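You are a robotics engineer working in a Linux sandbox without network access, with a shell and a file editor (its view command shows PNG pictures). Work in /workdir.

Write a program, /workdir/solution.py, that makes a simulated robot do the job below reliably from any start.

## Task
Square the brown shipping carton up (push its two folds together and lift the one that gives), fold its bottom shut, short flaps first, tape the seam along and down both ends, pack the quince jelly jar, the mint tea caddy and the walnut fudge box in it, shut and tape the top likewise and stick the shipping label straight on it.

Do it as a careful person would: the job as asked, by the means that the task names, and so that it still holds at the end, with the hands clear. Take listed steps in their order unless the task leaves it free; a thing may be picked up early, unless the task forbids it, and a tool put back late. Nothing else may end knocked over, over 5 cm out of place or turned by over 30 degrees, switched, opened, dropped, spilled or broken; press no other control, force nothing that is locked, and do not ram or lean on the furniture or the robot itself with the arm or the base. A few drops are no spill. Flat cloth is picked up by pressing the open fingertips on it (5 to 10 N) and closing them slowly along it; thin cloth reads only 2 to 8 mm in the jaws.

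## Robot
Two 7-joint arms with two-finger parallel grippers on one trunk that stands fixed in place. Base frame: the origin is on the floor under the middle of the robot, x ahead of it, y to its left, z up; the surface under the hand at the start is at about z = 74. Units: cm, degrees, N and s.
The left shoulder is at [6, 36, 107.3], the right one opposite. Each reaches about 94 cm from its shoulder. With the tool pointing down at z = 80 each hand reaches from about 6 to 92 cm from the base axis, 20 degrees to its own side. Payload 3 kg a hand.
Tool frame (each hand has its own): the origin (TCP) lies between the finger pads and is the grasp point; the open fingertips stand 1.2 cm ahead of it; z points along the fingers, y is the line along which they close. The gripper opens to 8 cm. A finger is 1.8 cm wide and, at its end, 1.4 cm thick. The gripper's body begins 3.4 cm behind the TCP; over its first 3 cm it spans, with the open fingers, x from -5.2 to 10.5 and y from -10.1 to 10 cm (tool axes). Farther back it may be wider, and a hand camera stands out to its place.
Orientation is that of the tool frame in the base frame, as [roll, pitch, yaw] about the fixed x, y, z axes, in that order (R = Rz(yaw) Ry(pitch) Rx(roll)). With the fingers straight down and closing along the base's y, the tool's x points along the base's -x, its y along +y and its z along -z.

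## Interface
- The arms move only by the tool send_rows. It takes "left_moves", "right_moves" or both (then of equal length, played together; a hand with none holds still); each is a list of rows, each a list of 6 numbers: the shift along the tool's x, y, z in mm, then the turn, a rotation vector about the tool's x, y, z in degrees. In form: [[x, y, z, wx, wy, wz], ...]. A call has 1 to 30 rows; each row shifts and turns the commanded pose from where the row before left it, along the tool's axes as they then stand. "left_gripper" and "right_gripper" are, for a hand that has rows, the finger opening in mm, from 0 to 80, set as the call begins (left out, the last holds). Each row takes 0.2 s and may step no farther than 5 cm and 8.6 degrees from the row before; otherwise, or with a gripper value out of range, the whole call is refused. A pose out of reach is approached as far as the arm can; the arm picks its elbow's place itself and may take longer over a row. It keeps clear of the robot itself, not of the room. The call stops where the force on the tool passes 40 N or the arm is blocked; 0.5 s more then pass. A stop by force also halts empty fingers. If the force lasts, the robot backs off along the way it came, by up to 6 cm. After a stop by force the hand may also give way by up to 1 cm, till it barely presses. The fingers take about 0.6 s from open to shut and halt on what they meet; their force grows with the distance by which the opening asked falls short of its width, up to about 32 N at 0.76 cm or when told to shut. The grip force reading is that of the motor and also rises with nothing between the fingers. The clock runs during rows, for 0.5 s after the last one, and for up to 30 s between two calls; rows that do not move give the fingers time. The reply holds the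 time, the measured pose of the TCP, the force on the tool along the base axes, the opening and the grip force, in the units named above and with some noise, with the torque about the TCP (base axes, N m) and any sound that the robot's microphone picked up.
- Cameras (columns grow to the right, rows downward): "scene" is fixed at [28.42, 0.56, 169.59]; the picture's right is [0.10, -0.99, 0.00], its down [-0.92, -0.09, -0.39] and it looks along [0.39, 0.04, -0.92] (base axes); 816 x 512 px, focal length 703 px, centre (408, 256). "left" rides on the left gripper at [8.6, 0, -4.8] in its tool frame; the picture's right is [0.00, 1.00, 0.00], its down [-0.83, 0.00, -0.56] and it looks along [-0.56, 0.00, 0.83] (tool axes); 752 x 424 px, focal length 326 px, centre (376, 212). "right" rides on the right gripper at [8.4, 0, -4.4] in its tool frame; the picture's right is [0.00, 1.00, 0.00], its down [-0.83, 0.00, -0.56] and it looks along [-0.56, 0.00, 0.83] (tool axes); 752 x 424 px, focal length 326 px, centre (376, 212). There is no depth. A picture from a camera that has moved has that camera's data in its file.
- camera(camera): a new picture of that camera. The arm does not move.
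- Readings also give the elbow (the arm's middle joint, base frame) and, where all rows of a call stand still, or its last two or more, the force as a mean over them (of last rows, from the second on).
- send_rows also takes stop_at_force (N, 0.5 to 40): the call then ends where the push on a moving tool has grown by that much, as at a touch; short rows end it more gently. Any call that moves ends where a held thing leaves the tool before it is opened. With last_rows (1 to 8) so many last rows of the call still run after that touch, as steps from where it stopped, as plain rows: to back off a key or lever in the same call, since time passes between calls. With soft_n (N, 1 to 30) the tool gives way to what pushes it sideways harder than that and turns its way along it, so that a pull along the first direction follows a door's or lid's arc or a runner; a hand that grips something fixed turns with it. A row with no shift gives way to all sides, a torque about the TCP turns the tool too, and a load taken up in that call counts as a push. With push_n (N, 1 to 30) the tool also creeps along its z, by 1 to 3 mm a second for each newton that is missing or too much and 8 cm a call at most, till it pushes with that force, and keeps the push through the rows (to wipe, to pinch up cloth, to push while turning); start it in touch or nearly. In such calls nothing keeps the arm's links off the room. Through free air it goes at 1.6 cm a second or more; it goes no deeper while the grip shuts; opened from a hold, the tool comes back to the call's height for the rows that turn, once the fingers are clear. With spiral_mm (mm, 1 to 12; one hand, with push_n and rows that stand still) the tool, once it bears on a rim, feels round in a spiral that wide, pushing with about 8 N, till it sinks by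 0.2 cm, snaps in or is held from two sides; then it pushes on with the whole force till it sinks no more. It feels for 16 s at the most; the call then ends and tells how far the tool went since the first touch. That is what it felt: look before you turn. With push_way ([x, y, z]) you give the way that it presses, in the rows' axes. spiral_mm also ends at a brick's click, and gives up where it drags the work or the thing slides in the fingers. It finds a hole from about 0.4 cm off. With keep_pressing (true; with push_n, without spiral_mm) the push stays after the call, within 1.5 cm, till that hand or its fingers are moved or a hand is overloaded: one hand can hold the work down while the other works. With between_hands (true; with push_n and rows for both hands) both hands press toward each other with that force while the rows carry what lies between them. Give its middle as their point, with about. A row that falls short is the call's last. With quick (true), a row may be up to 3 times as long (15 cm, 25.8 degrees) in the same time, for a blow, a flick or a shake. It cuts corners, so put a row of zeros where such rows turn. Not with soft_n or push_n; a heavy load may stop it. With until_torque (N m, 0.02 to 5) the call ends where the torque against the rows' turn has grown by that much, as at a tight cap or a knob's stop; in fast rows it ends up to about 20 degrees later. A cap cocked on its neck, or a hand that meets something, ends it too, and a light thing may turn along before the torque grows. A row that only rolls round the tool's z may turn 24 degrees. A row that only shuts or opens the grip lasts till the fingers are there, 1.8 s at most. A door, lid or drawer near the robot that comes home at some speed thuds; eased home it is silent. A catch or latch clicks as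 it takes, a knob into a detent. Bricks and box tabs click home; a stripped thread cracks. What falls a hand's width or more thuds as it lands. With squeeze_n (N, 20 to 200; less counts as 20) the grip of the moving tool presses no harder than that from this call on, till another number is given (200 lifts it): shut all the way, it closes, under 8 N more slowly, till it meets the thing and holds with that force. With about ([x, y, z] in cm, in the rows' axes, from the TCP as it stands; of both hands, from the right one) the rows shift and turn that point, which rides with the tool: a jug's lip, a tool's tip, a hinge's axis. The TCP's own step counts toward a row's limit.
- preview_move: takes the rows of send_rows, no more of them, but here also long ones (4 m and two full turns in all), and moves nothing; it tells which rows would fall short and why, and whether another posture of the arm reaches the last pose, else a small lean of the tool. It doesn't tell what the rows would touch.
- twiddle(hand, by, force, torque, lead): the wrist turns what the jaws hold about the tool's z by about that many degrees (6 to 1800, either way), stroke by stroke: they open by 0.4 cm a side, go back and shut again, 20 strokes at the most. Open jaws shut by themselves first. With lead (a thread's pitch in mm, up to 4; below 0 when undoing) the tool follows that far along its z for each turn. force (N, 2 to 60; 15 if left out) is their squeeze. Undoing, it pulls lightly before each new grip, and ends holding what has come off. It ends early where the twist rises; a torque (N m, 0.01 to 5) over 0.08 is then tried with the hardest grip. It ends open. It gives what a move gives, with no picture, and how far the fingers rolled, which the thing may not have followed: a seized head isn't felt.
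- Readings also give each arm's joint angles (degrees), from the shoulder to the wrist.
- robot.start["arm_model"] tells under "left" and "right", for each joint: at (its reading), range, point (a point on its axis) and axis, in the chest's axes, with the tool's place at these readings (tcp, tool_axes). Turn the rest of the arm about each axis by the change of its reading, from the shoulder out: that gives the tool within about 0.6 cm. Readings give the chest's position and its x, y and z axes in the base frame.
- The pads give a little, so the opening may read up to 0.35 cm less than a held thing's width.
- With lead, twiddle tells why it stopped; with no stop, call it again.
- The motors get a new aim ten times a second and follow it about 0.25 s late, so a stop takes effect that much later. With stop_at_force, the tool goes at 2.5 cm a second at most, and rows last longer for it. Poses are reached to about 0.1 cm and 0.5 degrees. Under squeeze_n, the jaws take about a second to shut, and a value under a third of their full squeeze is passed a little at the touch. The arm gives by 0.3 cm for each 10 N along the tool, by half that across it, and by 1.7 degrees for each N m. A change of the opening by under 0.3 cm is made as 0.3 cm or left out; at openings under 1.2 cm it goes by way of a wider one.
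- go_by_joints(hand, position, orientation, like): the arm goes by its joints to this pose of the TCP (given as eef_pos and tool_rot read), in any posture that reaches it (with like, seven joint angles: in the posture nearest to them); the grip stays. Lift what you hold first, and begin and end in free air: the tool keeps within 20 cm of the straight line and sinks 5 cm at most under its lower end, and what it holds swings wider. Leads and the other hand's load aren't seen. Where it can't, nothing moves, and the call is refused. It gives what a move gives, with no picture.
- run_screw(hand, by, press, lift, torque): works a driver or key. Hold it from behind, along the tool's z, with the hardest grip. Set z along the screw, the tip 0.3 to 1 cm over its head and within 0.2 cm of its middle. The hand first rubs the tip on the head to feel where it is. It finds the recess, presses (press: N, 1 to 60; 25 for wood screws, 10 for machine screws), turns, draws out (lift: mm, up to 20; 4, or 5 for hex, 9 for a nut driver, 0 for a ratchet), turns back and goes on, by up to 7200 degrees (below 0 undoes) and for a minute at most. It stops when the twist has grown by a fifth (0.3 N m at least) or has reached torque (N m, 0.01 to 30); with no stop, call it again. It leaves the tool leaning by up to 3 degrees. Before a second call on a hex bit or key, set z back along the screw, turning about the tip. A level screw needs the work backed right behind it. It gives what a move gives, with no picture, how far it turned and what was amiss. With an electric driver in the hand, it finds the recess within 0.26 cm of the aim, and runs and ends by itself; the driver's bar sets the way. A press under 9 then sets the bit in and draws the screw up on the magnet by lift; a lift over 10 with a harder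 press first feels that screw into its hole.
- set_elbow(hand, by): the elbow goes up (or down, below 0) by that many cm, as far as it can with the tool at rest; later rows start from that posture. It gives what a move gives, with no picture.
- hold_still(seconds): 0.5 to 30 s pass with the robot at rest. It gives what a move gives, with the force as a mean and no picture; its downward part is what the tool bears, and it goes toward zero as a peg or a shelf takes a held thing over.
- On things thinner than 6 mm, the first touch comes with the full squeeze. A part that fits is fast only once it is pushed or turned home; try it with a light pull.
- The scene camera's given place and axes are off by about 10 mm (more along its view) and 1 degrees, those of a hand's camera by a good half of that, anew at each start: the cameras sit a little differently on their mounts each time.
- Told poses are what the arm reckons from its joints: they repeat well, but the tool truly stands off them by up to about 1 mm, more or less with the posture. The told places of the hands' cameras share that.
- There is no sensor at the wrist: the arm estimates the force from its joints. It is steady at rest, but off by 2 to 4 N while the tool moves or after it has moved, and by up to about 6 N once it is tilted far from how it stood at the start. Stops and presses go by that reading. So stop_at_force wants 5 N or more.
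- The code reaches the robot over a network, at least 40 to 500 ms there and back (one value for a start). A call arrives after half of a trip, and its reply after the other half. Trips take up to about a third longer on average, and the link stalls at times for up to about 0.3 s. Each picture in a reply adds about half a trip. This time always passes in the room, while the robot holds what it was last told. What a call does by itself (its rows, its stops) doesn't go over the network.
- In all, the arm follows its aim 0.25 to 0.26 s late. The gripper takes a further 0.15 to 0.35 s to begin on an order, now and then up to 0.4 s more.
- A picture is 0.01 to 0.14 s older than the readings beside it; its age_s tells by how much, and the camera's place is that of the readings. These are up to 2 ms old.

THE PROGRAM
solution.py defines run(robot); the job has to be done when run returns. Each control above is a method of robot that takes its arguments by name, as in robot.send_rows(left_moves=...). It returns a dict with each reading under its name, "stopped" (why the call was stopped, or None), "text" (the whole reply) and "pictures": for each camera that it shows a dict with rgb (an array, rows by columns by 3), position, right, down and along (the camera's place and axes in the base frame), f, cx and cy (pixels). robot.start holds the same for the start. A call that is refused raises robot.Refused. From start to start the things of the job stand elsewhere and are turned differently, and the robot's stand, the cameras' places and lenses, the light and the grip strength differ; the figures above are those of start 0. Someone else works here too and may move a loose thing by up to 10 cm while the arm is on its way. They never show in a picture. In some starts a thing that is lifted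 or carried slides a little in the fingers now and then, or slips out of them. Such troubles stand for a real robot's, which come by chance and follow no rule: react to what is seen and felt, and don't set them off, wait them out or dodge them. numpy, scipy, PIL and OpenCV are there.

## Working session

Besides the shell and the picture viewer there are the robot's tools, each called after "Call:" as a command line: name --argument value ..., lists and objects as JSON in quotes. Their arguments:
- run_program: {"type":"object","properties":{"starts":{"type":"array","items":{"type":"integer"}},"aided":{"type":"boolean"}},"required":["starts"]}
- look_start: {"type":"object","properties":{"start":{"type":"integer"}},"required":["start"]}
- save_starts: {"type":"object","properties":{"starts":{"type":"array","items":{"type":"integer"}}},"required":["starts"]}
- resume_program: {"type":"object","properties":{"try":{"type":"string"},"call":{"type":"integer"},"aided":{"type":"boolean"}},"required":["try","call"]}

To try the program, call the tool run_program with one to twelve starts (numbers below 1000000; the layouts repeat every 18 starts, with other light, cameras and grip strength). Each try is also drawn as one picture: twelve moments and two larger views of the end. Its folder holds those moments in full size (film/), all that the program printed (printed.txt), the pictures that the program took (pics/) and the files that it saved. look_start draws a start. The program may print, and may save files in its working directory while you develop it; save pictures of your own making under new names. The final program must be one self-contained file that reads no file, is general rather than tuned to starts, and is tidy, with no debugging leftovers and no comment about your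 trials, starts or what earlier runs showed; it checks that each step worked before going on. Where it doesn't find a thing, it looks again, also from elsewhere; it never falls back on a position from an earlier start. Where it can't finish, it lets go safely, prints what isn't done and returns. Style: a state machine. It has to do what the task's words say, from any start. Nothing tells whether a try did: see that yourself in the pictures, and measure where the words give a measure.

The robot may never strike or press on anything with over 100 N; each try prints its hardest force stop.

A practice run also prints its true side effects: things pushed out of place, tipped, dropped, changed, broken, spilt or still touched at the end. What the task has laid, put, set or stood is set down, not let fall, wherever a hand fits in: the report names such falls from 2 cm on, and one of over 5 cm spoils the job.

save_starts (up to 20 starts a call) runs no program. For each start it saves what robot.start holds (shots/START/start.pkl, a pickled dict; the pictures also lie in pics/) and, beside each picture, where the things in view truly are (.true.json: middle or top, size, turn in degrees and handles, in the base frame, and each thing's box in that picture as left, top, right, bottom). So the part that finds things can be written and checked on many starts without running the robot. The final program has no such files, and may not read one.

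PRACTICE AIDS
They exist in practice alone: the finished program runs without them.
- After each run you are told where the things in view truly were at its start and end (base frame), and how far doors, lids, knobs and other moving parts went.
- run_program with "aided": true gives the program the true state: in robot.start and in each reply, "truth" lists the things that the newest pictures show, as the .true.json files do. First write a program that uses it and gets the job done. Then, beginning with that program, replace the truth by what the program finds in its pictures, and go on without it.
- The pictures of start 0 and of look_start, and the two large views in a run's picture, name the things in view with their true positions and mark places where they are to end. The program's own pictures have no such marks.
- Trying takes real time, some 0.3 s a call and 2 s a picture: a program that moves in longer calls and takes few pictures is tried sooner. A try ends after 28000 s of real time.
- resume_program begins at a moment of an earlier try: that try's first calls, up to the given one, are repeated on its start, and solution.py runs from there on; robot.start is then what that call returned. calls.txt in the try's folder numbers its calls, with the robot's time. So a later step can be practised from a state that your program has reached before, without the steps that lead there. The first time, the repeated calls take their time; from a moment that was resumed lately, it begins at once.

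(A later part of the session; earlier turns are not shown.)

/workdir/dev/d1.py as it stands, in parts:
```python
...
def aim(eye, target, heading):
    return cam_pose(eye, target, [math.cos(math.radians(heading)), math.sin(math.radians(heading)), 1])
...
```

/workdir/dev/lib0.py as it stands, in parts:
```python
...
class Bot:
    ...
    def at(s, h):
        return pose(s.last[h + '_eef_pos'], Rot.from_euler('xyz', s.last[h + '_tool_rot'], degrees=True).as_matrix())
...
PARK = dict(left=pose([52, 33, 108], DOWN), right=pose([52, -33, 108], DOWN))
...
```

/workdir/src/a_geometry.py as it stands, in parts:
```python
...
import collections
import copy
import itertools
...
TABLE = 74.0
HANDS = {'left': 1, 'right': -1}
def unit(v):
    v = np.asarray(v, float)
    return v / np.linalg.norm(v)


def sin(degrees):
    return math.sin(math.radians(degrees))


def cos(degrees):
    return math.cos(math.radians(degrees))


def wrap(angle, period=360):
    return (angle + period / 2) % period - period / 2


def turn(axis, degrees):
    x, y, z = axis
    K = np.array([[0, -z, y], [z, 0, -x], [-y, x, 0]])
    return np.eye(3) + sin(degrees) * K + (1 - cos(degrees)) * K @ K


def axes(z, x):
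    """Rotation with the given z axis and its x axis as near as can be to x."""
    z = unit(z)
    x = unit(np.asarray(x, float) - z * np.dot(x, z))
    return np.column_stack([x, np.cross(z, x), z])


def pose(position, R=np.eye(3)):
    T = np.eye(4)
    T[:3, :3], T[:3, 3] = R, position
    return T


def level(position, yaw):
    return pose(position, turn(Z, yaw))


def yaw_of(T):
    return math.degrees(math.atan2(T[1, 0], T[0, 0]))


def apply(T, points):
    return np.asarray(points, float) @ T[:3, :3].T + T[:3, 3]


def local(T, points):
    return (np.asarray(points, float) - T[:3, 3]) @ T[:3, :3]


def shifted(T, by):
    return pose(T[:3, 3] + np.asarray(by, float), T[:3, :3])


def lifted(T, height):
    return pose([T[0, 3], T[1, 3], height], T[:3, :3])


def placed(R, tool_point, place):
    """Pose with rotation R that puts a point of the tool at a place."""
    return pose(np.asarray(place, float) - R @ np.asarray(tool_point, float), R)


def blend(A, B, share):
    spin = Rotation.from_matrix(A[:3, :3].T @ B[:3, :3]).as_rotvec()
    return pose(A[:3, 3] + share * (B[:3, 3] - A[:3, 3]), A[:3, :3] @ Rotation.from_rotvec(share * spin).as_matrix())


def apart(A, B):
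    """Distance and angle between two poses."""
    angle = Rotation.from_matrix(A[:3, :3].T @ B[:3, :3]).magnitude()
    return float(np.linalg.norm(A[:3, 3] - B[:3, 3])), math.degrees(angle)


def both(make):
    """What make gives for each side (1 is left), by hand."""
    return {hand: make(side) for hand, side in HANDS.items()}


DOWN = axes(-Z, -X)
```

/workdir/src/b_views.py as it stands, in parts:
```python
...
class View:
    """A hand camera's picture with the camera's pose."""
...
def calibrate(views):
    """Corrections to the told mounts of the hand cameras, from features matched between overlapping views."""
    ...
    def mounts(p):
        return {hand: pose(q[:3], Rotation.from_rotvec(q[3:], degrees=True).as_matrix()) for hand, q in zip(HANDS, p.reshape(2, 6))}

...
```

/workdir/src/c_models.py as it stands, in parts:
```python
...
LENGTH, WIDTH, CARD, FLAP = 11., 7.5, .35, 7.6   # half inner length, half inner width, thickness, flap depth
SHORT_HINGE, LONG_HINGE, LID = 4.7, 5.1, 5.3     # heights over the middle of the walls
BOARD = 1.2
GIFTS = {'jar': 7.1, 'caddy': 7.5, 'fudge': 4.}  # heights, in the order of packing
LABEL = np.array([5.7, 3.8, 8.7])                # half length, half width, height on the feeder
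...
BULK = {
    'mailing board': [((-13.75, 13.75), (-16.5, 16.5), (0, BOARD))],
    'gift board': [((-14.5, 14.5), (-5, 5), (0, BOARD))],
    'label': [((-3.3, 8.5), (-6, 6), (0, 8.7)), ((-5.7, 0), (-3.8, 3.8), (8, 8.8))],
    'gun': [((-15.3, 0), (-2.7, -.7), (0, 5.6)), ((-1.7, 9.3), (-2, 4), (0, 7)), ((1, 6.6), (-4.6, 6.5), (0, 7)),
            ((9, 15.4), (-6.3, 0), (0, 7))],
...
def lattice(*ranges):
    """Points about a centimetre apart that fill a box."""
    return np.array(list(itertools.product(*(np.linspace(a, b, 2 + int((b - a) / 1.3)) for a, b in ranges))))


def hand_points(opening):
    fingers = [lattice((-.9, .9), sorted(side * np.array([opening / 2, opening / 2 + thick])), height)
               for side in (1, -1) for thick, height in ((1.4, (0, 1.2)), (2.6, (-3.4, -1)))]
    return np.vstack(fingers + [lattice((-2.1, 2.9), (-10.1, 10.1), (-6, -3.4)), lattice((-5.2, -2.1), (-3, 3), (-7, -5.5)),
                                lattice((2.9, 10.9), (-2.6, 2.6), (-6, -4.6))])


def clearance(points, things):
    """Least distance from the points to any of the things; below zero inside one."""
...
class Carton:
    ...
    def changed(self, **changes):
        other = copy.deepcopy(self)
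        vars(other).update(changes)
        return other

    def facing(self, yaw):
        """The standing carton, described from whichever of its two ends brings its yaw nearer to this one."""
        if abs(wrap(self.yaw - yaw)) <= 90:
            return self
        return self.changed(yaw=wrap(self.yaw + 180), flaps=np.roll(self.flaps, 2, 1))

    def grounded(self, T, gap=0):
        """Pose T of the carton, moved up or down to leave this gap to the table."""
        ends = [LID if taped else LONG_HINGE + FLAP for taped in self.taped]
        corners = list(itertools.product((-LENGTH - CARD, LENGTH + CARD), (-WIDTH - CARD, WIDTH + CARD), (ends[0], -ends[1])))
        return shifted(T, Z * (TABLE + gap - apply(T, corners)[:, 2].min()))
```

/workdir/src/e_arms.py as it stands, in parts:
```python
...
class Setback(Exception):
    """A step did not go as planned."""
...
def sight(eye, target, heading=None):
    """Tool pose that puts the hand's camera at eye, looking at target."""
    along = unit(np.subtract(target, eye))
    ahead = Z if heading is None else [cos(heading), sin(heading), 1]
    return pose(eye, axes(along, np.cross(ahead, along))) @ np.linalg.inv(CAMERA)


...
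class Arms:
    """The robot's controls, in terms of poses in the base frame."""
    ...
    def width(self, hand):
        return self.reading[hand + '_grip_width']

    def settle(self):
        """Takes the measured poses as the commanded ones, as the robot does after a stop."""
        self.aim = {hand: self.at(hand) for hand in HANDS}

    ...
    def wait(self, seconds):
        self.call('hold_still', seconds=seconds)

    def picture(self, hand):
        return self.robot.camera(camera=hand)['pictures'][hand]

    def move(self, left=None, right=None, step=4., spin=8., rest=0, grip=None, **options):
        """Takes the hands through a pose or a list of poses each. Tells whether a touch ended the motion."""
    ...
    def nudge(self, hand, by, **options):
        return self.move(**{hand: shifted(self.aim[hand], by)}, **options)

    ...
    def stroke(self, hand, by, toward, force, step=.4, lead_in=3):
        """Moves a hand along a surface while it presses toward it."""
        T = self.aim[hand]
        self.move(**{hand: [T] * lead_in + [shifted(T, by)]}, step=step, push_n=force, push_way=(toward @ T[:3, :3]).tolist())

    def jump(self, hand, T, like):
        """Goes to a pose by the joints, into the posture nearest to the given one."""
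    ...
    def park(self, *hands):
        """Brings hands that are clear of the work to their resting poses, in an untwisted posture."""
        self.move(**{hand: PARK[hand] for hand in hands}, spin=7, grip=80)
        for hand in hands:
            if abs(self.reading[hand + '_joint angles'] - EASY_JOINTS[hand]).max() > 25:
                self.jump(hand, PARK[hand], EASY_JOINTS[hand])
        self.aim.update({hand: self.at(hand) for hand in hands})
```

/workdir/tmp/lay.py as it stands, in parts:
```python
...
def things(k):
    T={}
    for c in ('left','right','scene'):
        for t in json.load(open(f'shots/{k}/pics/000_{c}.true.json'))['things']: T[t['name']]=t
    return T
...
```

```bash
cd /workdir; sed -i "s/'mailing board': \[((-13.75, 13.75), (-16.5, 16.5)/'mailing board': [((-16.5, 16.5), (-13.75, 13.75)/" src/c_models.py
cat > src/f_poses.py <<'E'


# ---------------------------------------------------------------- where the hands go

TIP = 1.2
SIDEWAYS = axes(-Z, -Y)
FOLD_OPENING = 32
ROLLER = np.array([-17., -3.3, 0])
GUN_GRIP = pose([-3.1, -1.7, 4.2], DOWN)
GUN_CARRY = pose([62, -20, 113], axes(Y, Z))
LABEL_JOINTS = [-5, 25, 15, 123, -150, 30, 60]

# Eye, target and heading of the left camera's first views; the right one takes their mirror images.
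SURVEY = np.array([[44, 26, 122, 74, 12, 74, -10], [58, 42, 118, 76, 8, 74, -70],
                   [42, 20, 110, 90, 14, 78, 25], [58, 24, 118, 68, 18, 74, -25]], float)
LOOKS = np.array([[-13, 23, 33], [-20, 17, 31], [-4, 24, 30]], float)

# For each gift: the tool's roll and yaw in the carton, the grip in the gift's frame, and the TCP's way down.
Berth = collections.namedtuple('Berth', 'roll yaw grip width way')
BERTHS = {
    'jar': Berth(12, -90, [0, 0, 6.1], 5.4, [[0, 4.15, 16], [0, 4.15, 6.3]]),
    'caddy': Berth(0, 0, [0, 0, 6.8], 5.2, [[4.4, 1.2, 18.5], [4.4, 1.2, 12], [5.7, 1.5, 11], [5.7, 1.5, 7.4]]),
    'fudge': Berth(5, -90, [0, 1.5, 3.9], 4.6, [[-.6, -1.7, 16], [-.6, -1.7, 5.4]]),
}


def sweep(first, last):
    return np.linspace(first, last, 1 + math.ceil(abs(last - first) / 10))


def rising_fold_pose(F, y, angle):
    """Left fingertips on the fold that rises, from its place y in the flat carton's frame F."""
    press = np.interp(angle, (5, 10, 24, 45, 52, 62, 72, 87), (1.3, .8, -.4, -1.2, -1.2, -1.75, -1.8, -2.9))
    sink = np.interp(angle, (2, 26, 52, 62, 87), (0, .8, .8, .2, -.2))
    return F @ pose([0, y - press - 22.3 * (1 - cos(angle)) + drift(angle), .62 + 22.3 * sin(angle) - sink], SIDEWAYS)


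def resting_fold_pose(F, y, angle):
    """Right fingertips behind the fold that stays down, leaning away as the wall rises."""
    lean = np.interp(angle, (52, 62, 72), (0, 14, 22))
    return F @ placed(turn(X, lean) @ SIDEWAYS, [-.9, 0, TIP], [-1, y + 2.1 + drift(angle), .2 + lean / 24])


def drift(angle):
    """How far the carton is slid to the left while it opens, to leave room for bending it past square."""
    return np.interp(angle, (62, 72, 80, 87), (0, 2, 6, 11))


def fold_room(F, things):
    """Clearance of both hands while they open a flat carton whose frame is F."""
    poses = [rising_fold_pose(F, 21.4, 2), resting_fold_pose(F, -22.2, 2)]
    poses += [resting_fold_pose(F, -19.4, angle) for angle in (62, 67, 72, 80)]
    return clearance(np.vstack([apply(T, hand_points(FOLD_OPENING / 10)) for T in poses]), things)


def best_slide(F, things, edge):
    """The shift of the flat carton that leaves the hands most room at its folds, and that room."""
    outline = apply(F, lattice((-12.7, 12.7), (-18.8, 18.8), (.5, .5)))
    allowed = min(.6, clearance(outline, things)) - .05
    options = [(fold_room(F, things), np.zeros(3))]
    for x, y in itertools.product(np.arange(max(edge + 9 - F[0, 3], -12), 2.), np.arange(-3, 6, .75)):
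        slide = np.array([x, y, 0])
        if min(clearance(outline + share * slide, things) for share in (.5, 1)) > allowed:
            options.append((fold_room(shifted(F, slide), things), slide))
    room, slide = max(options, key=lambda option: min(option[0], 1.5) - .02 * np.linalg.norm(option[1]))
    return slide, room


def beside_flap(reach, hinge, angle, radius, off):
    """Distance from the carton's middle and height of a point beside a flap, outside it if off > 0."""
    return reach - radius * sin(angle) + off * cos(angle), hinge + radius * cos(angle) + off * sin(angle)


def short_flap_pose(C, side, angle, y=0):
    """One open finger against the outside of a short flap."""
    radius = np.interp(angle, (0, 25, 45, 65, 85, 110, 135), (6, 5.5, 4.8, 4.2, 3.6, 3.3, 3.2))
    x, z = beside_flap(LENGTH + .15, SHORT_HINGE, angle, radius, .2)
    edge = np.interp(angle, (65, 85), (5.4, 4))
    return C @ placed(turn(Y, 20 * side) @ axes(-Z, Y), [0, -side * edge, TIP], [side * x, y, z])


def at_long_flap(C, side, lean, tool_point, x, y, z):
    return C @ placed(turn(X, -lean * side) @ axes(-Z, side * Y), tool_point, [x, side * y, z])


def long_flap_pose(C, side, angle, x=0, lean=33):
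    """Both fingertips against the outside of a long flap."""
    radius = np.interp(angle, (0, 25, 45, 65, 80, 95), (6, 5.7, 5.2, 4.4, 3.8, 3.4))
    edge = np.interp(angle + lean, (78, 98), (-.9, .9))
    return at_long_flap(C, side, lean, [edge, 0, TIP], x, *beside_flap(WIDTH + .15, LONG_HINGE, angle, radius, .2))


def spreading_pose(C, side, angle):
    """Both fingertips against the inside of a long flap."""
    radius = np.interp(angle, (-125, -95, -75, -25), (4.2, 4.6, 5, 5.4))
    lean = np.interp(angle, (-95, -75, -50, -25), (0, 10, 20, 25))
    edge = np.interp(angle, (-95, -75), (-.9, .9))
    return at_long_flap(C, side, lean, [edge, 0, TIP], 0, *beside_flap(WIDTH + .15, LONG_HINGE, angle, radius, -.2))


def raising_pose(C, side, angle, gap=0):
    """The sides of the fingers against the edge of a long flap that leans outward."""
    y, z = beside_flap(WIDTH + .15, LONG_HINGE, angle, FLAP, 0)
    return at_long_flap(C, side, np.interp(angle, (-70, -58, -45, -30), (30, 20, 5, 0)), [-.9, 0, -.4], 0, y + gap, z)


def clamp_pose(C, side, half):
    """Fingertips flat on a long wall, near the end next to the robot."""
    up = turn(Y, -30) @ Z
    return C @ placed(axes(-side * cos(8) * Y - sin(8) * up, up), [.7, 0, TIP], [-7, side * half, 1.5])


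def seam_hold_pose(C, x, z, lean):
    """A fingertip on either side of the seam."""
    return C @ placed(turn(Y, -lean) @ DOWN, [.9, 0, TIP], [x, 0, z])


def gun_pose(C, roller, x, z, lean):
    """The gun's roller in the plane of the seam, its handle leaning toward the robot."""
    return C @ placed(turn(Y, -lean) @ axes(Y, Z), roller, [x, 0, z])


def gift_tool(name):
    berth = BERTHS[name]
    return turn(X, berth.roll) @ turn(Z, berth.yaw) @ DOWN


def label_pose(F, x, z, pitch):
    """The hand pitched forward with one finger over the other, as it holds the label's end."""
    return F @ placed(axes([sin(pitch), 0, -cos(pitch)], -Y), [0, 0, TIP], [x, 0, z])
E
cat > src/g_job.py <<'E'


# ---------------------------------------------------------------- the job

STEPS = ['squaring the carton', 'shutting the bottom', 'taping the bottom', 'packing the gifts', 'shutting the top',
         'taping the top', 'sticking the label on']
VISITS = 7


class Job:
    """The state machine. A state looks, acts on what is still to do, and names the state to follow."""

    def __init__(self, robot):
        self.arms = Arms(robot)
        self.mounts = both(lambda side: np.eye(4))
        self.things, self.views = {}, []
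        self.carton = self.edge = self.site = self.heading = self.held = None
        self.packed, self.done = [], set()
        self.visit = 0

    @property
    def end(self):
        return 'top' if 'taping the bottom' in self.done else 'bottom'

    # ------------------------------------------------------------ looking

    def look(self, **poses):
        twisted = [hand for hand in poses if self.arms.twisted(hand)]
        if twisted:
            self.arms.park(*twisted)
        self.arms.move(**poses, spin=7, rest=1, grip=80)
        self.arms.aim.update({hand: self.arms.at(hand) for hand in poses})
        return [self.snap(hand) for hand in poses]

    def snap(self, hand):
        return View(hand, self.arms.picture(hand), self.mounts[hand])

    def see_carton(self, *hands):
        """Brings the carton's model up to date, from other places too if one look does not do."""
        centre, self.views = self.carton.T[:3, 3], []
        for offset in LOOKS:
            eyes = both(lambda side: np.maximum(centre + offset * [1, side, 1], [0, -99, 113]))
            self.views += self.look(**{hand: sight(eyes[hand], centre) for hand in hands or HANDS})
            found = find_carton(self.views, self.carton)
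            if found:
                self.carton = found
                return found
        raise Setback('the carton is not where it can be seen')

    def see_thing(self, name, hand, hover):
        """Finds a thing from the pose that hover gives for it, and follows it if it has been moved."""
        for attempt in range(4):
            guess = self.things[name]
            views = self.look(**{hand: hover(guess)})
            found = find_thing(name, views, guess)
            for offset in LOOKS:
                if found is None:
                    views += self.look(**{hand: sight(guess[:3, 3] + offset * [1, .4 * HANDS[hand], 1.2], guess[:3, 3])})
                    found = find_thing(name, views, guess)
            if found is None:
                break
            self.things[name] = found
            if len(views) == 1 and np.max(np.divide(apart(found, guess), (1.5, 8))) < 1:
                return found
        raise Setback(f'the {name} is not where it can be seen')

    def survey(self):
        self.arms.park(*HANDS)
        views = []
        for eye, target, (heading,) in (np.split(view, (3, 6)) for view in SURVEY):
            eye = eye + self.visit * np.array([1.5, -1, -1])
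            views += self.look(**both(lambda side: sight(eye * [1, side, 1], target * [1, side, 1], heading * side)))
        self.mounts, matches = calibrate(views)
        if matches < 150:
            raise Setback('the pictures show too little to calibrate the cameras')
        for view in views:
            view.T = view.told @ self.mounts[view.hand]
        self.edge, self.carton = find_edge(views), find_flat_carton(views)
        self.things = {name: find_thing(name, views) for name in BULK}
        missing = [name for name, found in {'table': self.edge, 'carton': self.carton, **self.things}.items() if found is None]
        if missing:
            raise Setback('not seen: ' + ', '.join(missing))
        self.site = np.array([max(59.5, self.edge + 12.5), self.carton.place[1]])
        self.heading = np.interp(self.site[0], (62, 68), (0, -20))
        return 'lay_out'

    # ------------------------------------------------------------ squaring and turning the carton

    def lay_out(self):
        """Slides the flat carton to where the hands have room at its folds."""
        carton = self.see_carton()
        if carton.skew > 45:
            return 'stand_up'
        F = level([*carton.place, TABLE], carton.yaw)
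        slide, room = best_slide(F, self.things, self.edge)
        if fold_room(F, self.things) > min(room, 1.5) - .3 * (self.visit + 1):
            return 'square'
        press = F @ pose([0, -1, 3.6], DOWN)
        self.arms.move(right=shifted(press, 12 * Z))
        self.arms.move(right=press, step=2)
        if not self.arms.nudge('right', -2.4 * Z, step=.4, stop_at_force=6):
            raise Setback('the fingers did not meet the flat carton')
        self.arms.nudge('right', -.6 * Z)
        self.arms.nudge('right', slide + .4 * unit(slide), step=.7)
        self.arms.nudge('right', 16 * Z, step=3)
        self.carton.place += slide[:2]
        return 'lay_out'

    def square(self):
        """Pushes the folds together, lifts the one that gives and bends the walls past square, so that they stay."""
        arms, F = self.arms, level([*self.carton.place, TABLE], self.carton.yaw)

        def beside(y, z):
            return both(lambda side: F @ pose([min(side, 0), side * y, z], SIDEWAYS))

        arms.move(**beside(20.1, 17), grip=FOLD_OPENING)
        arms.move(**beside(20.1, 4), step=1.5)
        if arms.move(**beside(20.1, 1.4), step=.4, stop_at_force=12):
            raise Setback('a finger came down on something')
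        if not arms.move(**beside(17.3, 1.4), step=.2, stop_at_force=6):
            raise Setback('the fingers did not meet the folds')
        high, low = (local(F, arms.aim[hand][:3, 3])[1] for hand in HANDS)
        for angles, step in (((2, 3, 5, 7, 10), .25), ((16, 24, 35, 45, 52), .6), ((57, 62, 67, 72, 76, 80, 83, 87), .5)):
            arms.move(left=[rising_fold_pose(F, high, a) for a in angles],
                      right=[resting_fold_pose(F, low, a) for a in angles], step=step, spin=3)
        arms.nudge('right', F[:3, :3] @ [0, -3, 2], step=1)
        arms.nudge('right', F[:3, :3] @ [0, -2, 26], step=3)
        arms.park('right')
        arms.move(left=[rising_fold_pose(F, high, a) for a in sweep(87, 135)], step=.7)
        arms.wait(11)
        arms.move(left=[shifted(rising_fold_pose(F, high, a), [0, .2, .3]) for a in sweep(125, 87)], step=.8)
        arms.nudge('left', F[:3, :3] @ [0, 2, 1], step=.5)
        arms.nudge('left', F[:3, :3] @ [0, 3, 9], step=2)
        self.carton = self.carton.changed(place=apply(F, [0, low + 11.5 + drift(87), 0])[:2], skew=90.)
        return 'check_square'

    def check_square(self):
        skew = self.see_carton().skew
        if skew < 45:
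            return 'lay_out'
        if abs(skew - 90) > 14:
            raise Setback('the walls do not stay square')
        return 'stand_up'

    def stand_up(self):
        """Pinches a long flap of the lying carton and swings the end that faces the robot to the top."""
        carton = self.carton if self.visit == 0 and self.end == 'bottom' else self.see_carton()
        if not carton.lying:
            return 'fold_short_flaps' if self.end == 'bottom' else 'spread_flaps'
        arms, goal = self.arms, carton.changed(place=self.site.copy(), yaw=90 + self.heading, lying=False)
        grip = pose([8.4, WIDTH + .15, 11.5], turn(Y, 45) @ DOWN)
        back = carton.T @ grip @ pose(-9 * Z)
        arms.park('right')
        arms.move(left=[lifted(back, 110), back], spin=6, grip=55)
        arms.move(left=carton.T @ grip, step=1)
        self.pinch('left')
        way = [carton.grounded(blend(carton.T, goal.T, max(0, k - 2) / 22), min(2.5, .5 + k / 2)) for k in range(25)]
        self.carton = goal
        arms.move(left=[T @ grip for T in way])
        arms.move(left=goal.T @ grip, step=.3)
        arms.grip('left', 30)
        arms.move(left=goal.T @ grip @ pose(-7 * Z), step=1.5)
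        arms.move(left=lifted(arms.aim['left'], 112))
        self.done.add('squaring the carton')
        return 'fold_short_flaps' if self.end == 'bottom' else 'spread_flaps'

    def pinch(self, hand):
        if not .1 < self.arms.grip(hand, 0, squeeze_n=200) < 1:
            raise Setback('the fingers missed the flap')

    def stands_at(self, yaw):
        carton = self.carton
        return np.linalg.norm(carton.place - self.site) < 2.5 and abs(wrap(carton.yaw - self.heading - yaw)) < 8

    def swing(self, yaw):
        """Pinches a long flap and slides the standing carton to the work site, turned to this yaw."""
        goal = self.carton.changed(place=self.site.copy(), yaw=self.heading + yaw)
        middle = blend(self.carton.T, goal.T, .5)
        hand = 'left' if abs(yaw_of(middle) - self.heading) < 100 else 'right'
        grip = pose([0, WIDTH + .15, LONG_HINGE + 6], turn(Z, 0 if hand == 'left' else 180) @ DOWN)
        self.arms.park(*(other for other in HANDS if other != hand))
        self.arms.move(**{hand: shifted(self.carton.T @ grip, 7 * Z)}, grip=55)
        self.arms.move(**{hand: self.carton.T @ grip}, step=1.5)
        self.pinch(hand)
        way = [blend(self.carton.T, goal.T, k / 12) @ grip for k in range(1, 13)]
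        self.carton = goal
        self.arms.move(**{hand: way}, step=.8, spin=4)
        self.arms.grip(hand, 30)
        self.arms.nudge(hand, 9 * Z, step=2)

    def tip_over(self):
        """Takes the carton between both hands and lays it on an end, its open side toward the robot."""
        arms, carton = self.arms, self.carton
        goal = carton.changed(place=self.site + [2.5, 0], yaw=self.heading, lying=True, taped=[False, True], flaps=carton.flaps[::-1].copy())
        goal.flaps[:, ::2] = goal.flaps[:, 2::-2]
        C, E = carton.T, goal.T @ pose([0, 0, 0], turn(Y, 180))
        arms.move(**both(lambda side: shifted(clamp_pose(C, side, 11), 9 * Z)), spin=6, grip=50)
        arms.move(**both(lambda side: clamp_pose(C, side, 9.5)), step=1.5)
        arms.move(**both(lambda side: clamp_pose(C, side, 7.6)), step=.2)
        way = [carton.grounded(blend(C, E, k / 18), min(1.2, .5 + .3 * k)) for k in range(19)]
        self.carton = goal
        arms.move(**both(lambda side: [clamp_pose(T, side, 7.6) for T in way]))
        arms.move(**both(lambda side: clamp_pose(E, side, 7.6)), step=.2)
        arms.move(**both(lambda side: clamp_pose(E, side, 11)), step=.5)
        arms.move(**both(lambda side: shifted(clamp_pose(E, side, 14), 12 * Z)))
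        arms.park(*HANDS)
        return 'stand_up'

    # ------------------------------------------------------------ flaps

    def bend(self, place, first, last, lift=9):
        """Comes down beside flaps at the first angles, holds them at the last so that the creases set, and leaves."""
        def path(shares):
            return {hand: [place(side, first[hand] + share * (last[hand] - first[hand])) for share in shares]
                    for hand, side in HANDS.items() if hand in first}

        self.arms.move(**{hand: shifted(T, lift * Z) for hand, (T,) in path([0]).items()}, grip=80)
        self.arms.move(**path([0]), step=2)
        self.arms.move(**path(np.linspace(0, 1, 13)[1:]), step=.45, spin=3)
        self.arms.wait(11)
        self.arms.move(**path(np.linspace(1, .5, 6)[1:]), step=.55, spin=3)
        self.arms.move(**{hand: lifted(self.arms.aim[hand], self.carton.T[2, 3] + 19) for hand in first}, step=2)

    def fold_short_flaps(self):
        self.see_carton()
        if self.carton.lying:
            return 'stand_up'
        if self.end == 'bottom':
            self.carton = self.carton.facing(self.heading + 60)
        flaps, tall = self.carton.flaps[0], 'caddy' in self.packed
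        todo = [hand for hand, angle, least in zip(HANDS, flaps[::2], (45 if tall else 80, 80)) if angle < least]
        if not todo:
            return 'fold_long_flaps'
        if not self.stands_at(90):
            self.swing(90)
            return 'fold_short_flaps'
        C, last = self.carton.T, dict(left=100 if tall else 143, right=143)
        first = {hand: min(0, angle) - 20 for hand, angle in zip(HANDS, flaps[::2]) if hand in todo}
        self.bend(lambda side, angle: short_flap_pose(C, side, angle), first, last)
        flaps[::2] = [.6 * last[hand] for hand in HANDS]
        return 'fold_short_flaps'

    def fold_long_flaps(self):
        if self.visit:
            self.see_carton()
        yaw = 180 if 'caddy' in self.packed else 0
        if min(self.carton.flaps[0, 1::2]) > 36:
            self.done.add('shutting the ' + self.end)
            self.carton = self.carton.facing(self.heading)
            return 'take_gun'
        if not self.stands_at(yaw) and max(abs(self.carton.flaps[0, 1::2])) < 15:
            self.swing(yaw)
            return 'fold_long_flaps'
        carton = self.carton.facing(self.heading)
        if carton.flaps[0, 2] < 80:
            self.trap_near_flap(carton.T)
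        else:
            self.bend(lambda side, angle: long_flap_pose(carton.T, side, angle), both(lambda side: -20), both(lambda side: 95), 8)
        self.carton.flaps[0, 1::2] = 57
        return 'fold_long_flaps'

    def trap_near_flap(self, C):
        """Folds the long flaps while the near short flap, which would spring up in their way, is held down."""
        arms = self.arms

        def fold(side, angle):
            return long_flap_pose(C, side, angle, x=4 * (side < 0))

        start = dict(left=short_flap_pose(C, -1, 45, y=2.5), right=fold(-1, -20))
        arms.move(**{hand: shifted(T, 9 * Z) for hand, T in start.items()}, grip=80)
        arms.move(**start, step=1.5)
        arms.move(left=[short_flap_pose(C, -1, a, y=2.5) for a in sweep(55, 97)], step=.4)
        arms.move(right=[fold(-1, a) for a in sweep(-10, 55)], step=.4)
        arms.nudge('left', 13 * Z, step=1.5)
        arms.move(left=shifted(fold(1, -20), 8 * Z))
        arms.move(left=fold(1, -20), step=1.5)
        arms.move(left=[fold(1, a) for a in sweep(-10, 55)], step=.4)
        arms.move(**both(lambda side: [fold(side, a) for a in sweep(65, 95)]), step=.4)
        arms.wait(11)
        arms.move(**both(lambda side: [fold(side, a) for a in sweep(85, 35)]), step=.55)
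        arms.move(**both(lambda side: shifted(fold(side, 35), 9 * Z)), step=2)

    def spread_flaps(self):
        """Bends the long flaps outward, to let the hand into the carton."""
        if self.see_carton().lying:
            return 'stand_up'
        self.carton = self.carton.facing(self.heading + 45)
        flaps = self.carton.flaps[0]
        if max(flaps[1::2]) < -55:
            return 'pick_gift'
        if not self.stands_at(0) and max(abs(flaps[1::2])) < 15:
            self.swing(0)
            return 'spread_flaps'
        C = self.carton.T
        self.bend(lambda side, angle: spreading_pose(C, side, angle), both(lambda side: 20), both(lambda side: -125), 7)
        flaps[1::2] = -75
        return 'spread_flaps'

    def raise_flaps(self):
        """Brings the long flaps upright again."""
        if self.visit:
            self.see_carton()
        arms, C, flaps = self.arms, self.carton.T, self.carton.flaps[0]
        angles = {side: flaps[2 - side] for side in HANDS.values()}
        if min(angles.values()) > -12:
            return 'fold_short_flaps'
        arms.move(**both(lambda side: shifted(raising_pose(C, side, angles[side], 1.8), 7 * Z)), grip=80)
        arms.move(**both(lambda side: raising_pose(C, side, angles[side], 1.8)), step=1.5)
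        arms.move(**both(lambda side: [raising_pose(C, side, a) for a in np.linspace(angles[side], -3, 8)]), step=.5, spin=3)
        arms.move(**both(lambda side: long_flap_pose(C, side, 15 + 5 * self.visit, lean=20)), step=.5, spin=3)
        arms.wait(10)
        arms.move(**both(lambda side: long_flap_pose(C, side, -20)), step=.5)
        arms.move(**both(lambda side: shifted(long_flap_pose(C, side, -20), 9 * Z)))
        flaps[1::2] = -2
        return 'raise_flaps'

    # ------------------------------------------------------------ tape

    def take_gun(self):
        arms = self.arms
        arms.park('left')
        grip = self.see_thing('gun', 'right', lambda T: shifted(T @ GUN_GRIP, 16 * Z)) @ GUN_GRIP
        arms.move(right=shifted(grip, 7 * Z), step=2, grip=50)
        if arms.move(right=grip, step=.5, stop_at_force=12):
            raise Setback('the fingers came down on the gun')
        if not 1.8 < arms.grip('right', 0, squeeze_n=200) < 2.7:
            raise Setback('the fingers missed the handle')
        self.held, self.gun_place = 'gun', grip
        arms.move(right=[shifted(grip, z * Z) for z in (1, 3.5, 7.5, 14)])
        arms.move(right=GUN_CARRY, spin=7, rest=2)
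        return 'tape'

    def tape(self):
        """Runs one strip up the far end, along the seam and down the near end."""
        arms = self.arms
        arms.move(right=GUN_CARRY, spin=7, rest=2)
        roller = find_roller(self.snap('right'))
        if roller is None:
            return 'return_gun'
        self.see_carton('left')
        C = self.carton.T
        ahead = C[:3, 0]

        def gun(x, z, lean):
            return gun_pose(C, roller, x, z, lean)

        arms.move(left=seam_hold_pose(C, -8, 16, 35), grip=80)
        arms.move(left=seam_hold_pose(C, -8, 7, 35), step=.6)
        arms.move(left=seam_hold_pose(C, -8, 6.2, 35), step=.3, rest=2, grip=40)
        arms.move(left=seam_hold_pose(C, -8, 4.5, 35), step=.3)
        arms.move(right=gun(14.5, 9, -10))
        arms.move(right=gun(14.5, .65, -10), step=1.5)
        arms.move(right=gun(11.7, .65, -10), step=.3, rest=2)
        arms.move(right=[gun(11.7, 4.6, -10), gun(12.9, 5.2, -10), gun(12.7, 7.6, -10), gun(10.4, 7.6, -6)], step=.35, spin=1)
        arms.move(right=gun(10.4, 4.5, -6), step=.2, stop_at_force=6)
        arms.move(left=seam_hold_pose(C, -8, 4.7, 35), step=.3)
        arms.stroke('right', -10.4 * ahead, -Z, 9)
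        arms.nudge('left', 4 * Z - 2 * ahead, step=.6)
        arms.park('left')
        arms.stroke('right', -10.7 * ahead, -Z, 9)
        arms.nudge('right', 1.2 * Z, step=.4)
        arms.move(right=gun(-12, 7.5, 45), step=.6, spin=4)
        arms.move(left=seam_hold_pose(C, 4.7, 13, 0), grip=60)
        arms.move(left=seam_hold_pose(C, 4.7, 6, 0), step=1)
        arms.move(left=seam_hold_pose(C, 4.7, 4.6, 0), step=.3)
        arms.move(right=[gun(-14, 6, 65), gun(-13.6, 4.4, 75)], step=.6, spin=4)
        arms.stroke('right', 0 * Z, ahead, 7, lead_in=9)
        arms.stroke('right', -2.9 * Z, ahead, 7, step=.25, lead_in=0)
        arms.nudge('right', -2 * ahead, step=.6)
        arms.nudge('left', 9 * Z, step=2)
        arms.park('left')
        arms.move(right=[gun(-15, 8, 60), gun(-12, 14, 20)], spin=5)
        self.carton.flaps[0], self.carton.taped[0] = 90, True
        return 'return_gun'

    def return_gun(self):
        arms, place = self.arms, self.gun_place @ pose([1, 0, 0])
        arms.move(right=GUN_CARRY)
        arms.move(right=shifted(place, 14 * Z))
        arms.move(right=shifted(place, 4 * Z), step=2)
        arms.move(right=shifted(place, -.6 * Z), step=.3, stop_at_force=9)
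        arms.grip('right', 45)
        self.held, self.things['gun'] = None, place @ np.linalg.inv(GUN_GRIP)
        arms.nudge('right', 14 * Z, step=2)
        arms.park('right')
        return 'check_tape'

    def check_tape(self):
        carton = self.see_carton()
        carton.taped[0] = min(carton.flaps[0, 1::2]) > 80 and is_taped(self.views, carton)
        if not carton.taped[0]:
            return 'fold_long_flaps'
        bottom = self.end == 'bottom'
        self.done.add('taping the ' + self.end)
        return 'tip_over' if bottom else 'take_label'

    # ------------------------------------------------------------ gifts

    def pick_gift(self):
        waiting = [name for name in GIFTS if name not in self.packed]
        if not waiting:
            self.done.add('packing the gifts')
            return 'raise_flaps'
        arms, name = self.arms, waiting[0]
        berth = BERTHS[name]
        hold = pose(np.add(berth.grip, BOARD * Z), gift_tool(name))

        def grip_of(T):
            yaw = wrap(yaw_of(T), 180) if name == 'fudge' else yaw_of(self.things['gift board'])
            return level(T[:3, 3], yaw) @ hold

        grip = grip_of(self.see_thing(name, 'left', lambda T: shifted(grip_of(T), 10 * Z)))
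        arms.move(left=shifted(grip, 4.5 * Z), step=2, grip=10 * berth.width + 16)
        if arms.move(left=grip, step=.5, stop_at_force=10):
            raise Setback(f'the fingers came down on the {name}')
        if abs(arms.grip('left', 0, squeeze_n=20) - berth.width) > .6:
            raise Setback(f'the fingers missed the {name}')
        self.held, self.gift_place = name, grip
        arms.move(left=lifted(grip, TABLE + 19.5 + berth.grip[2]), step=2)
        return 'put_gift'

    def put_gift(self):
        arms, name = self.arms, self.held
        berth = BERTHS[name]
        floor = self.see_carton('right').T @ pose(-LID * Z)
        way = [floor @ pose(point, gift_tool(name)) for point in berth.way]
        above = lifted(way[0], TABLE + 19.5 + berth.grip[2])
        arms.move(left=above, step=2, spin=5)
        arms.move(left=way, step=.5, stop_at_force=12)
        if arms.at('left')[2, 3] > way[-1][2, 3] + 2:
            arms.move(left=lifted(arms.aim['left'], above[2, 3]), step=1.5)
            raise Setback(f'the {name} met something on its way down')
        arms.grip('left', 10 * arms.width('left') + 9)
        self.held = None
        del self.things[name]
        arms.move(left=way[-2::-1] + [above], step=1)
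        self.packed.append(name)
        return 'check_gift'

    def check_gift(self):
        self.see_carton()
        return 'pick_gift'

    # ------------------------------------------------------------ label

    def take_label(self):
        """Pinches the end of the label that stands out from the feeder and peels it off."""
        arms = self.arms
        arms.park('left')
        end = pose([-LABEL[0], 0, LABEL[2]])
        L = self.see_thing('label', 'right', lambda T: T @ end @ pose(14 * Z, DOWN)) @ end
        arms.jump('right', label_pose(L, -3, 14, 52), LABEL_JOINTS)
        arms.move(right=label_pose(L, -2, 0, 52), step=1.5, grip=26)
        arms.move(right=label_pose(L, 1.5, 0, 52), step=.5)
        arms.move(right=label_pose(L, 1.6, 1, 52), step=.25, rest=4, grip=0, squeeze_n=200)
        self.held = 'label'
        arms.move(right=[label_pose(L, x, z, 52) for x, z in ((3, 4), (5, 8))], step=.5)
        arms.move(right=label_pose(L, 4, 14, 52), step=1)
        return 'stick_label'

    def stick_label(self):
        """Lets the label's free end touch down on the right long flap and lays the rest down behind it."""
        arms = self.arms
        F = self.see_carton('left').T @ pose([0, -3.7, LID])
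        arms.move(right=label_pose(F, -2.4, 12, 62), step=1.5)
        arms.move(right=[label_pose(F, *at) for at in ((-2.4, 6.5, 62), (-2.6, 5.2, 62), (-3.2, 3.8, 60), (-3.6, 2.6, 54), (-3.8, 2, 48))],
                  step=.4, spin=2)
        arms.grip('right', 12)
        self.held = None
        arms.move(right=[label_pose(F, x, z, 48) for x, z in ((-8, 2), (-10, 5))], step=.3)
        arms.move(right=label_pose(F, -10, 18, 48))
        arms.jump('right', PARK['right'], EASY_JOINTS['right'])
        return 'smooth_label'

    def smooth_label(self):
        arms = self.arms
        carton = self.see_carton()
        label = find_stuck_label(self.views, carton)
        if label is None:
            return 'take_label'
        arms.park('right')
        for opening in (0, 42):
            arms.move(left=label @ pose([4.8, 0, 6], DOWN), grip=opening)
            arms.move(left=label @ pose([4.8, 0, 2.2], DOWN), step=1)
            arms.move(left=label @ pose([4.8, 0, .6], DOWN), step=.2, stop_at_force=6)
            arms.stroke('left', -9.6 * label[:3, 0], -Z, 7)
            arms.nudge('left', 5 * Z, step=1.5)
        arms.nudge('left', 12 * Z)
        return 'check_label'

    def check_label(self):
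        carton = self.see_carton()
        label = find_stuck_label(self.views, carton)
        if label is not None and abs(wrap(yaw_of(label) - carton.yaw, 180)) < 8:
            self.done.add('sticking the label on')
        return None

    # ------------------------------------------------------------ setbacks

    def recover(self, state):
        """Brings the hands up out of the work and names the state to go on with."""
        arms = self.arms
        carrier = None if self.held is None else 'left' if self.held in GIFTS else 'right'
        if self.held in ('gun', *GIFTS) and arms.width(carrier) < 1.5:
            state, self.held, carrier = 'take_gun' if self.held == 'gun' else 'pick_gift', None, None
        arms.settle()
        for hand in HANDS:
            if hand != carrier:
                arms.grip(hand, max(30, 10 * arms.width(hand) + 6))
            T = arms.aim[hand] @ pose(-1.5 * Z * (hand != carrier))
            arms.move(**{hand: [T, lifted(T, max(T[2, 3], 110))]}, step=1.5)
        arms.park(*(hand for hand in HANDS if hand != carrier))
        return {'square': 'check_square', 'tape': 'return_gun', 'tip_over': 'stand_up'}.get(state, state)

    def let_go(self):
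        """Puts back what a hand still holds and clears the work."""
        if self.held == 'gun':
            self.return_gun()
        elif self.held in GIFTS:
            self.arms.move(left=lifted(self.gift_place, self.arms.aim['left'][2, 3]), step=2)
            self.arms.move(left=self.gift_place, step=.5, stop_at_force=10)
            self.arms.grip('left', 75)
            self.arms.nudge('left', 15 * Z, step=2)
        self.arms.park(*HANDS)


def run(robot):
    job, state, visits, trouble = Job(robot), 'survey', collections.Counter(), None
    while state:
        stage = state, job.end, len(job.packed)
        job.visit = visits[stage]
        visits[stage] += 1
        if job.visit == VISITS:
            break
        try:
            state = getattr(job, state)()
        except Setback as setback:
            trouble = setback
            for attempt in range(3):
                with contextlib.suppress(Setback):
                    state = job.recover(state)
                    break
    with contextlib.suppress(Setback):
        job.let_go()
    undone = [step for step in STEPS if step not in job.done]
    print(f'Not done: {", ".join(undone)}. Last trouble: {trouble}.' if undone else 'The carton is packed, taped and labelled.')
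E
sed -i 's/^import copy$/import contextlib\nimport copy/' src/a_geometry.py
```

```text
(no output)
```

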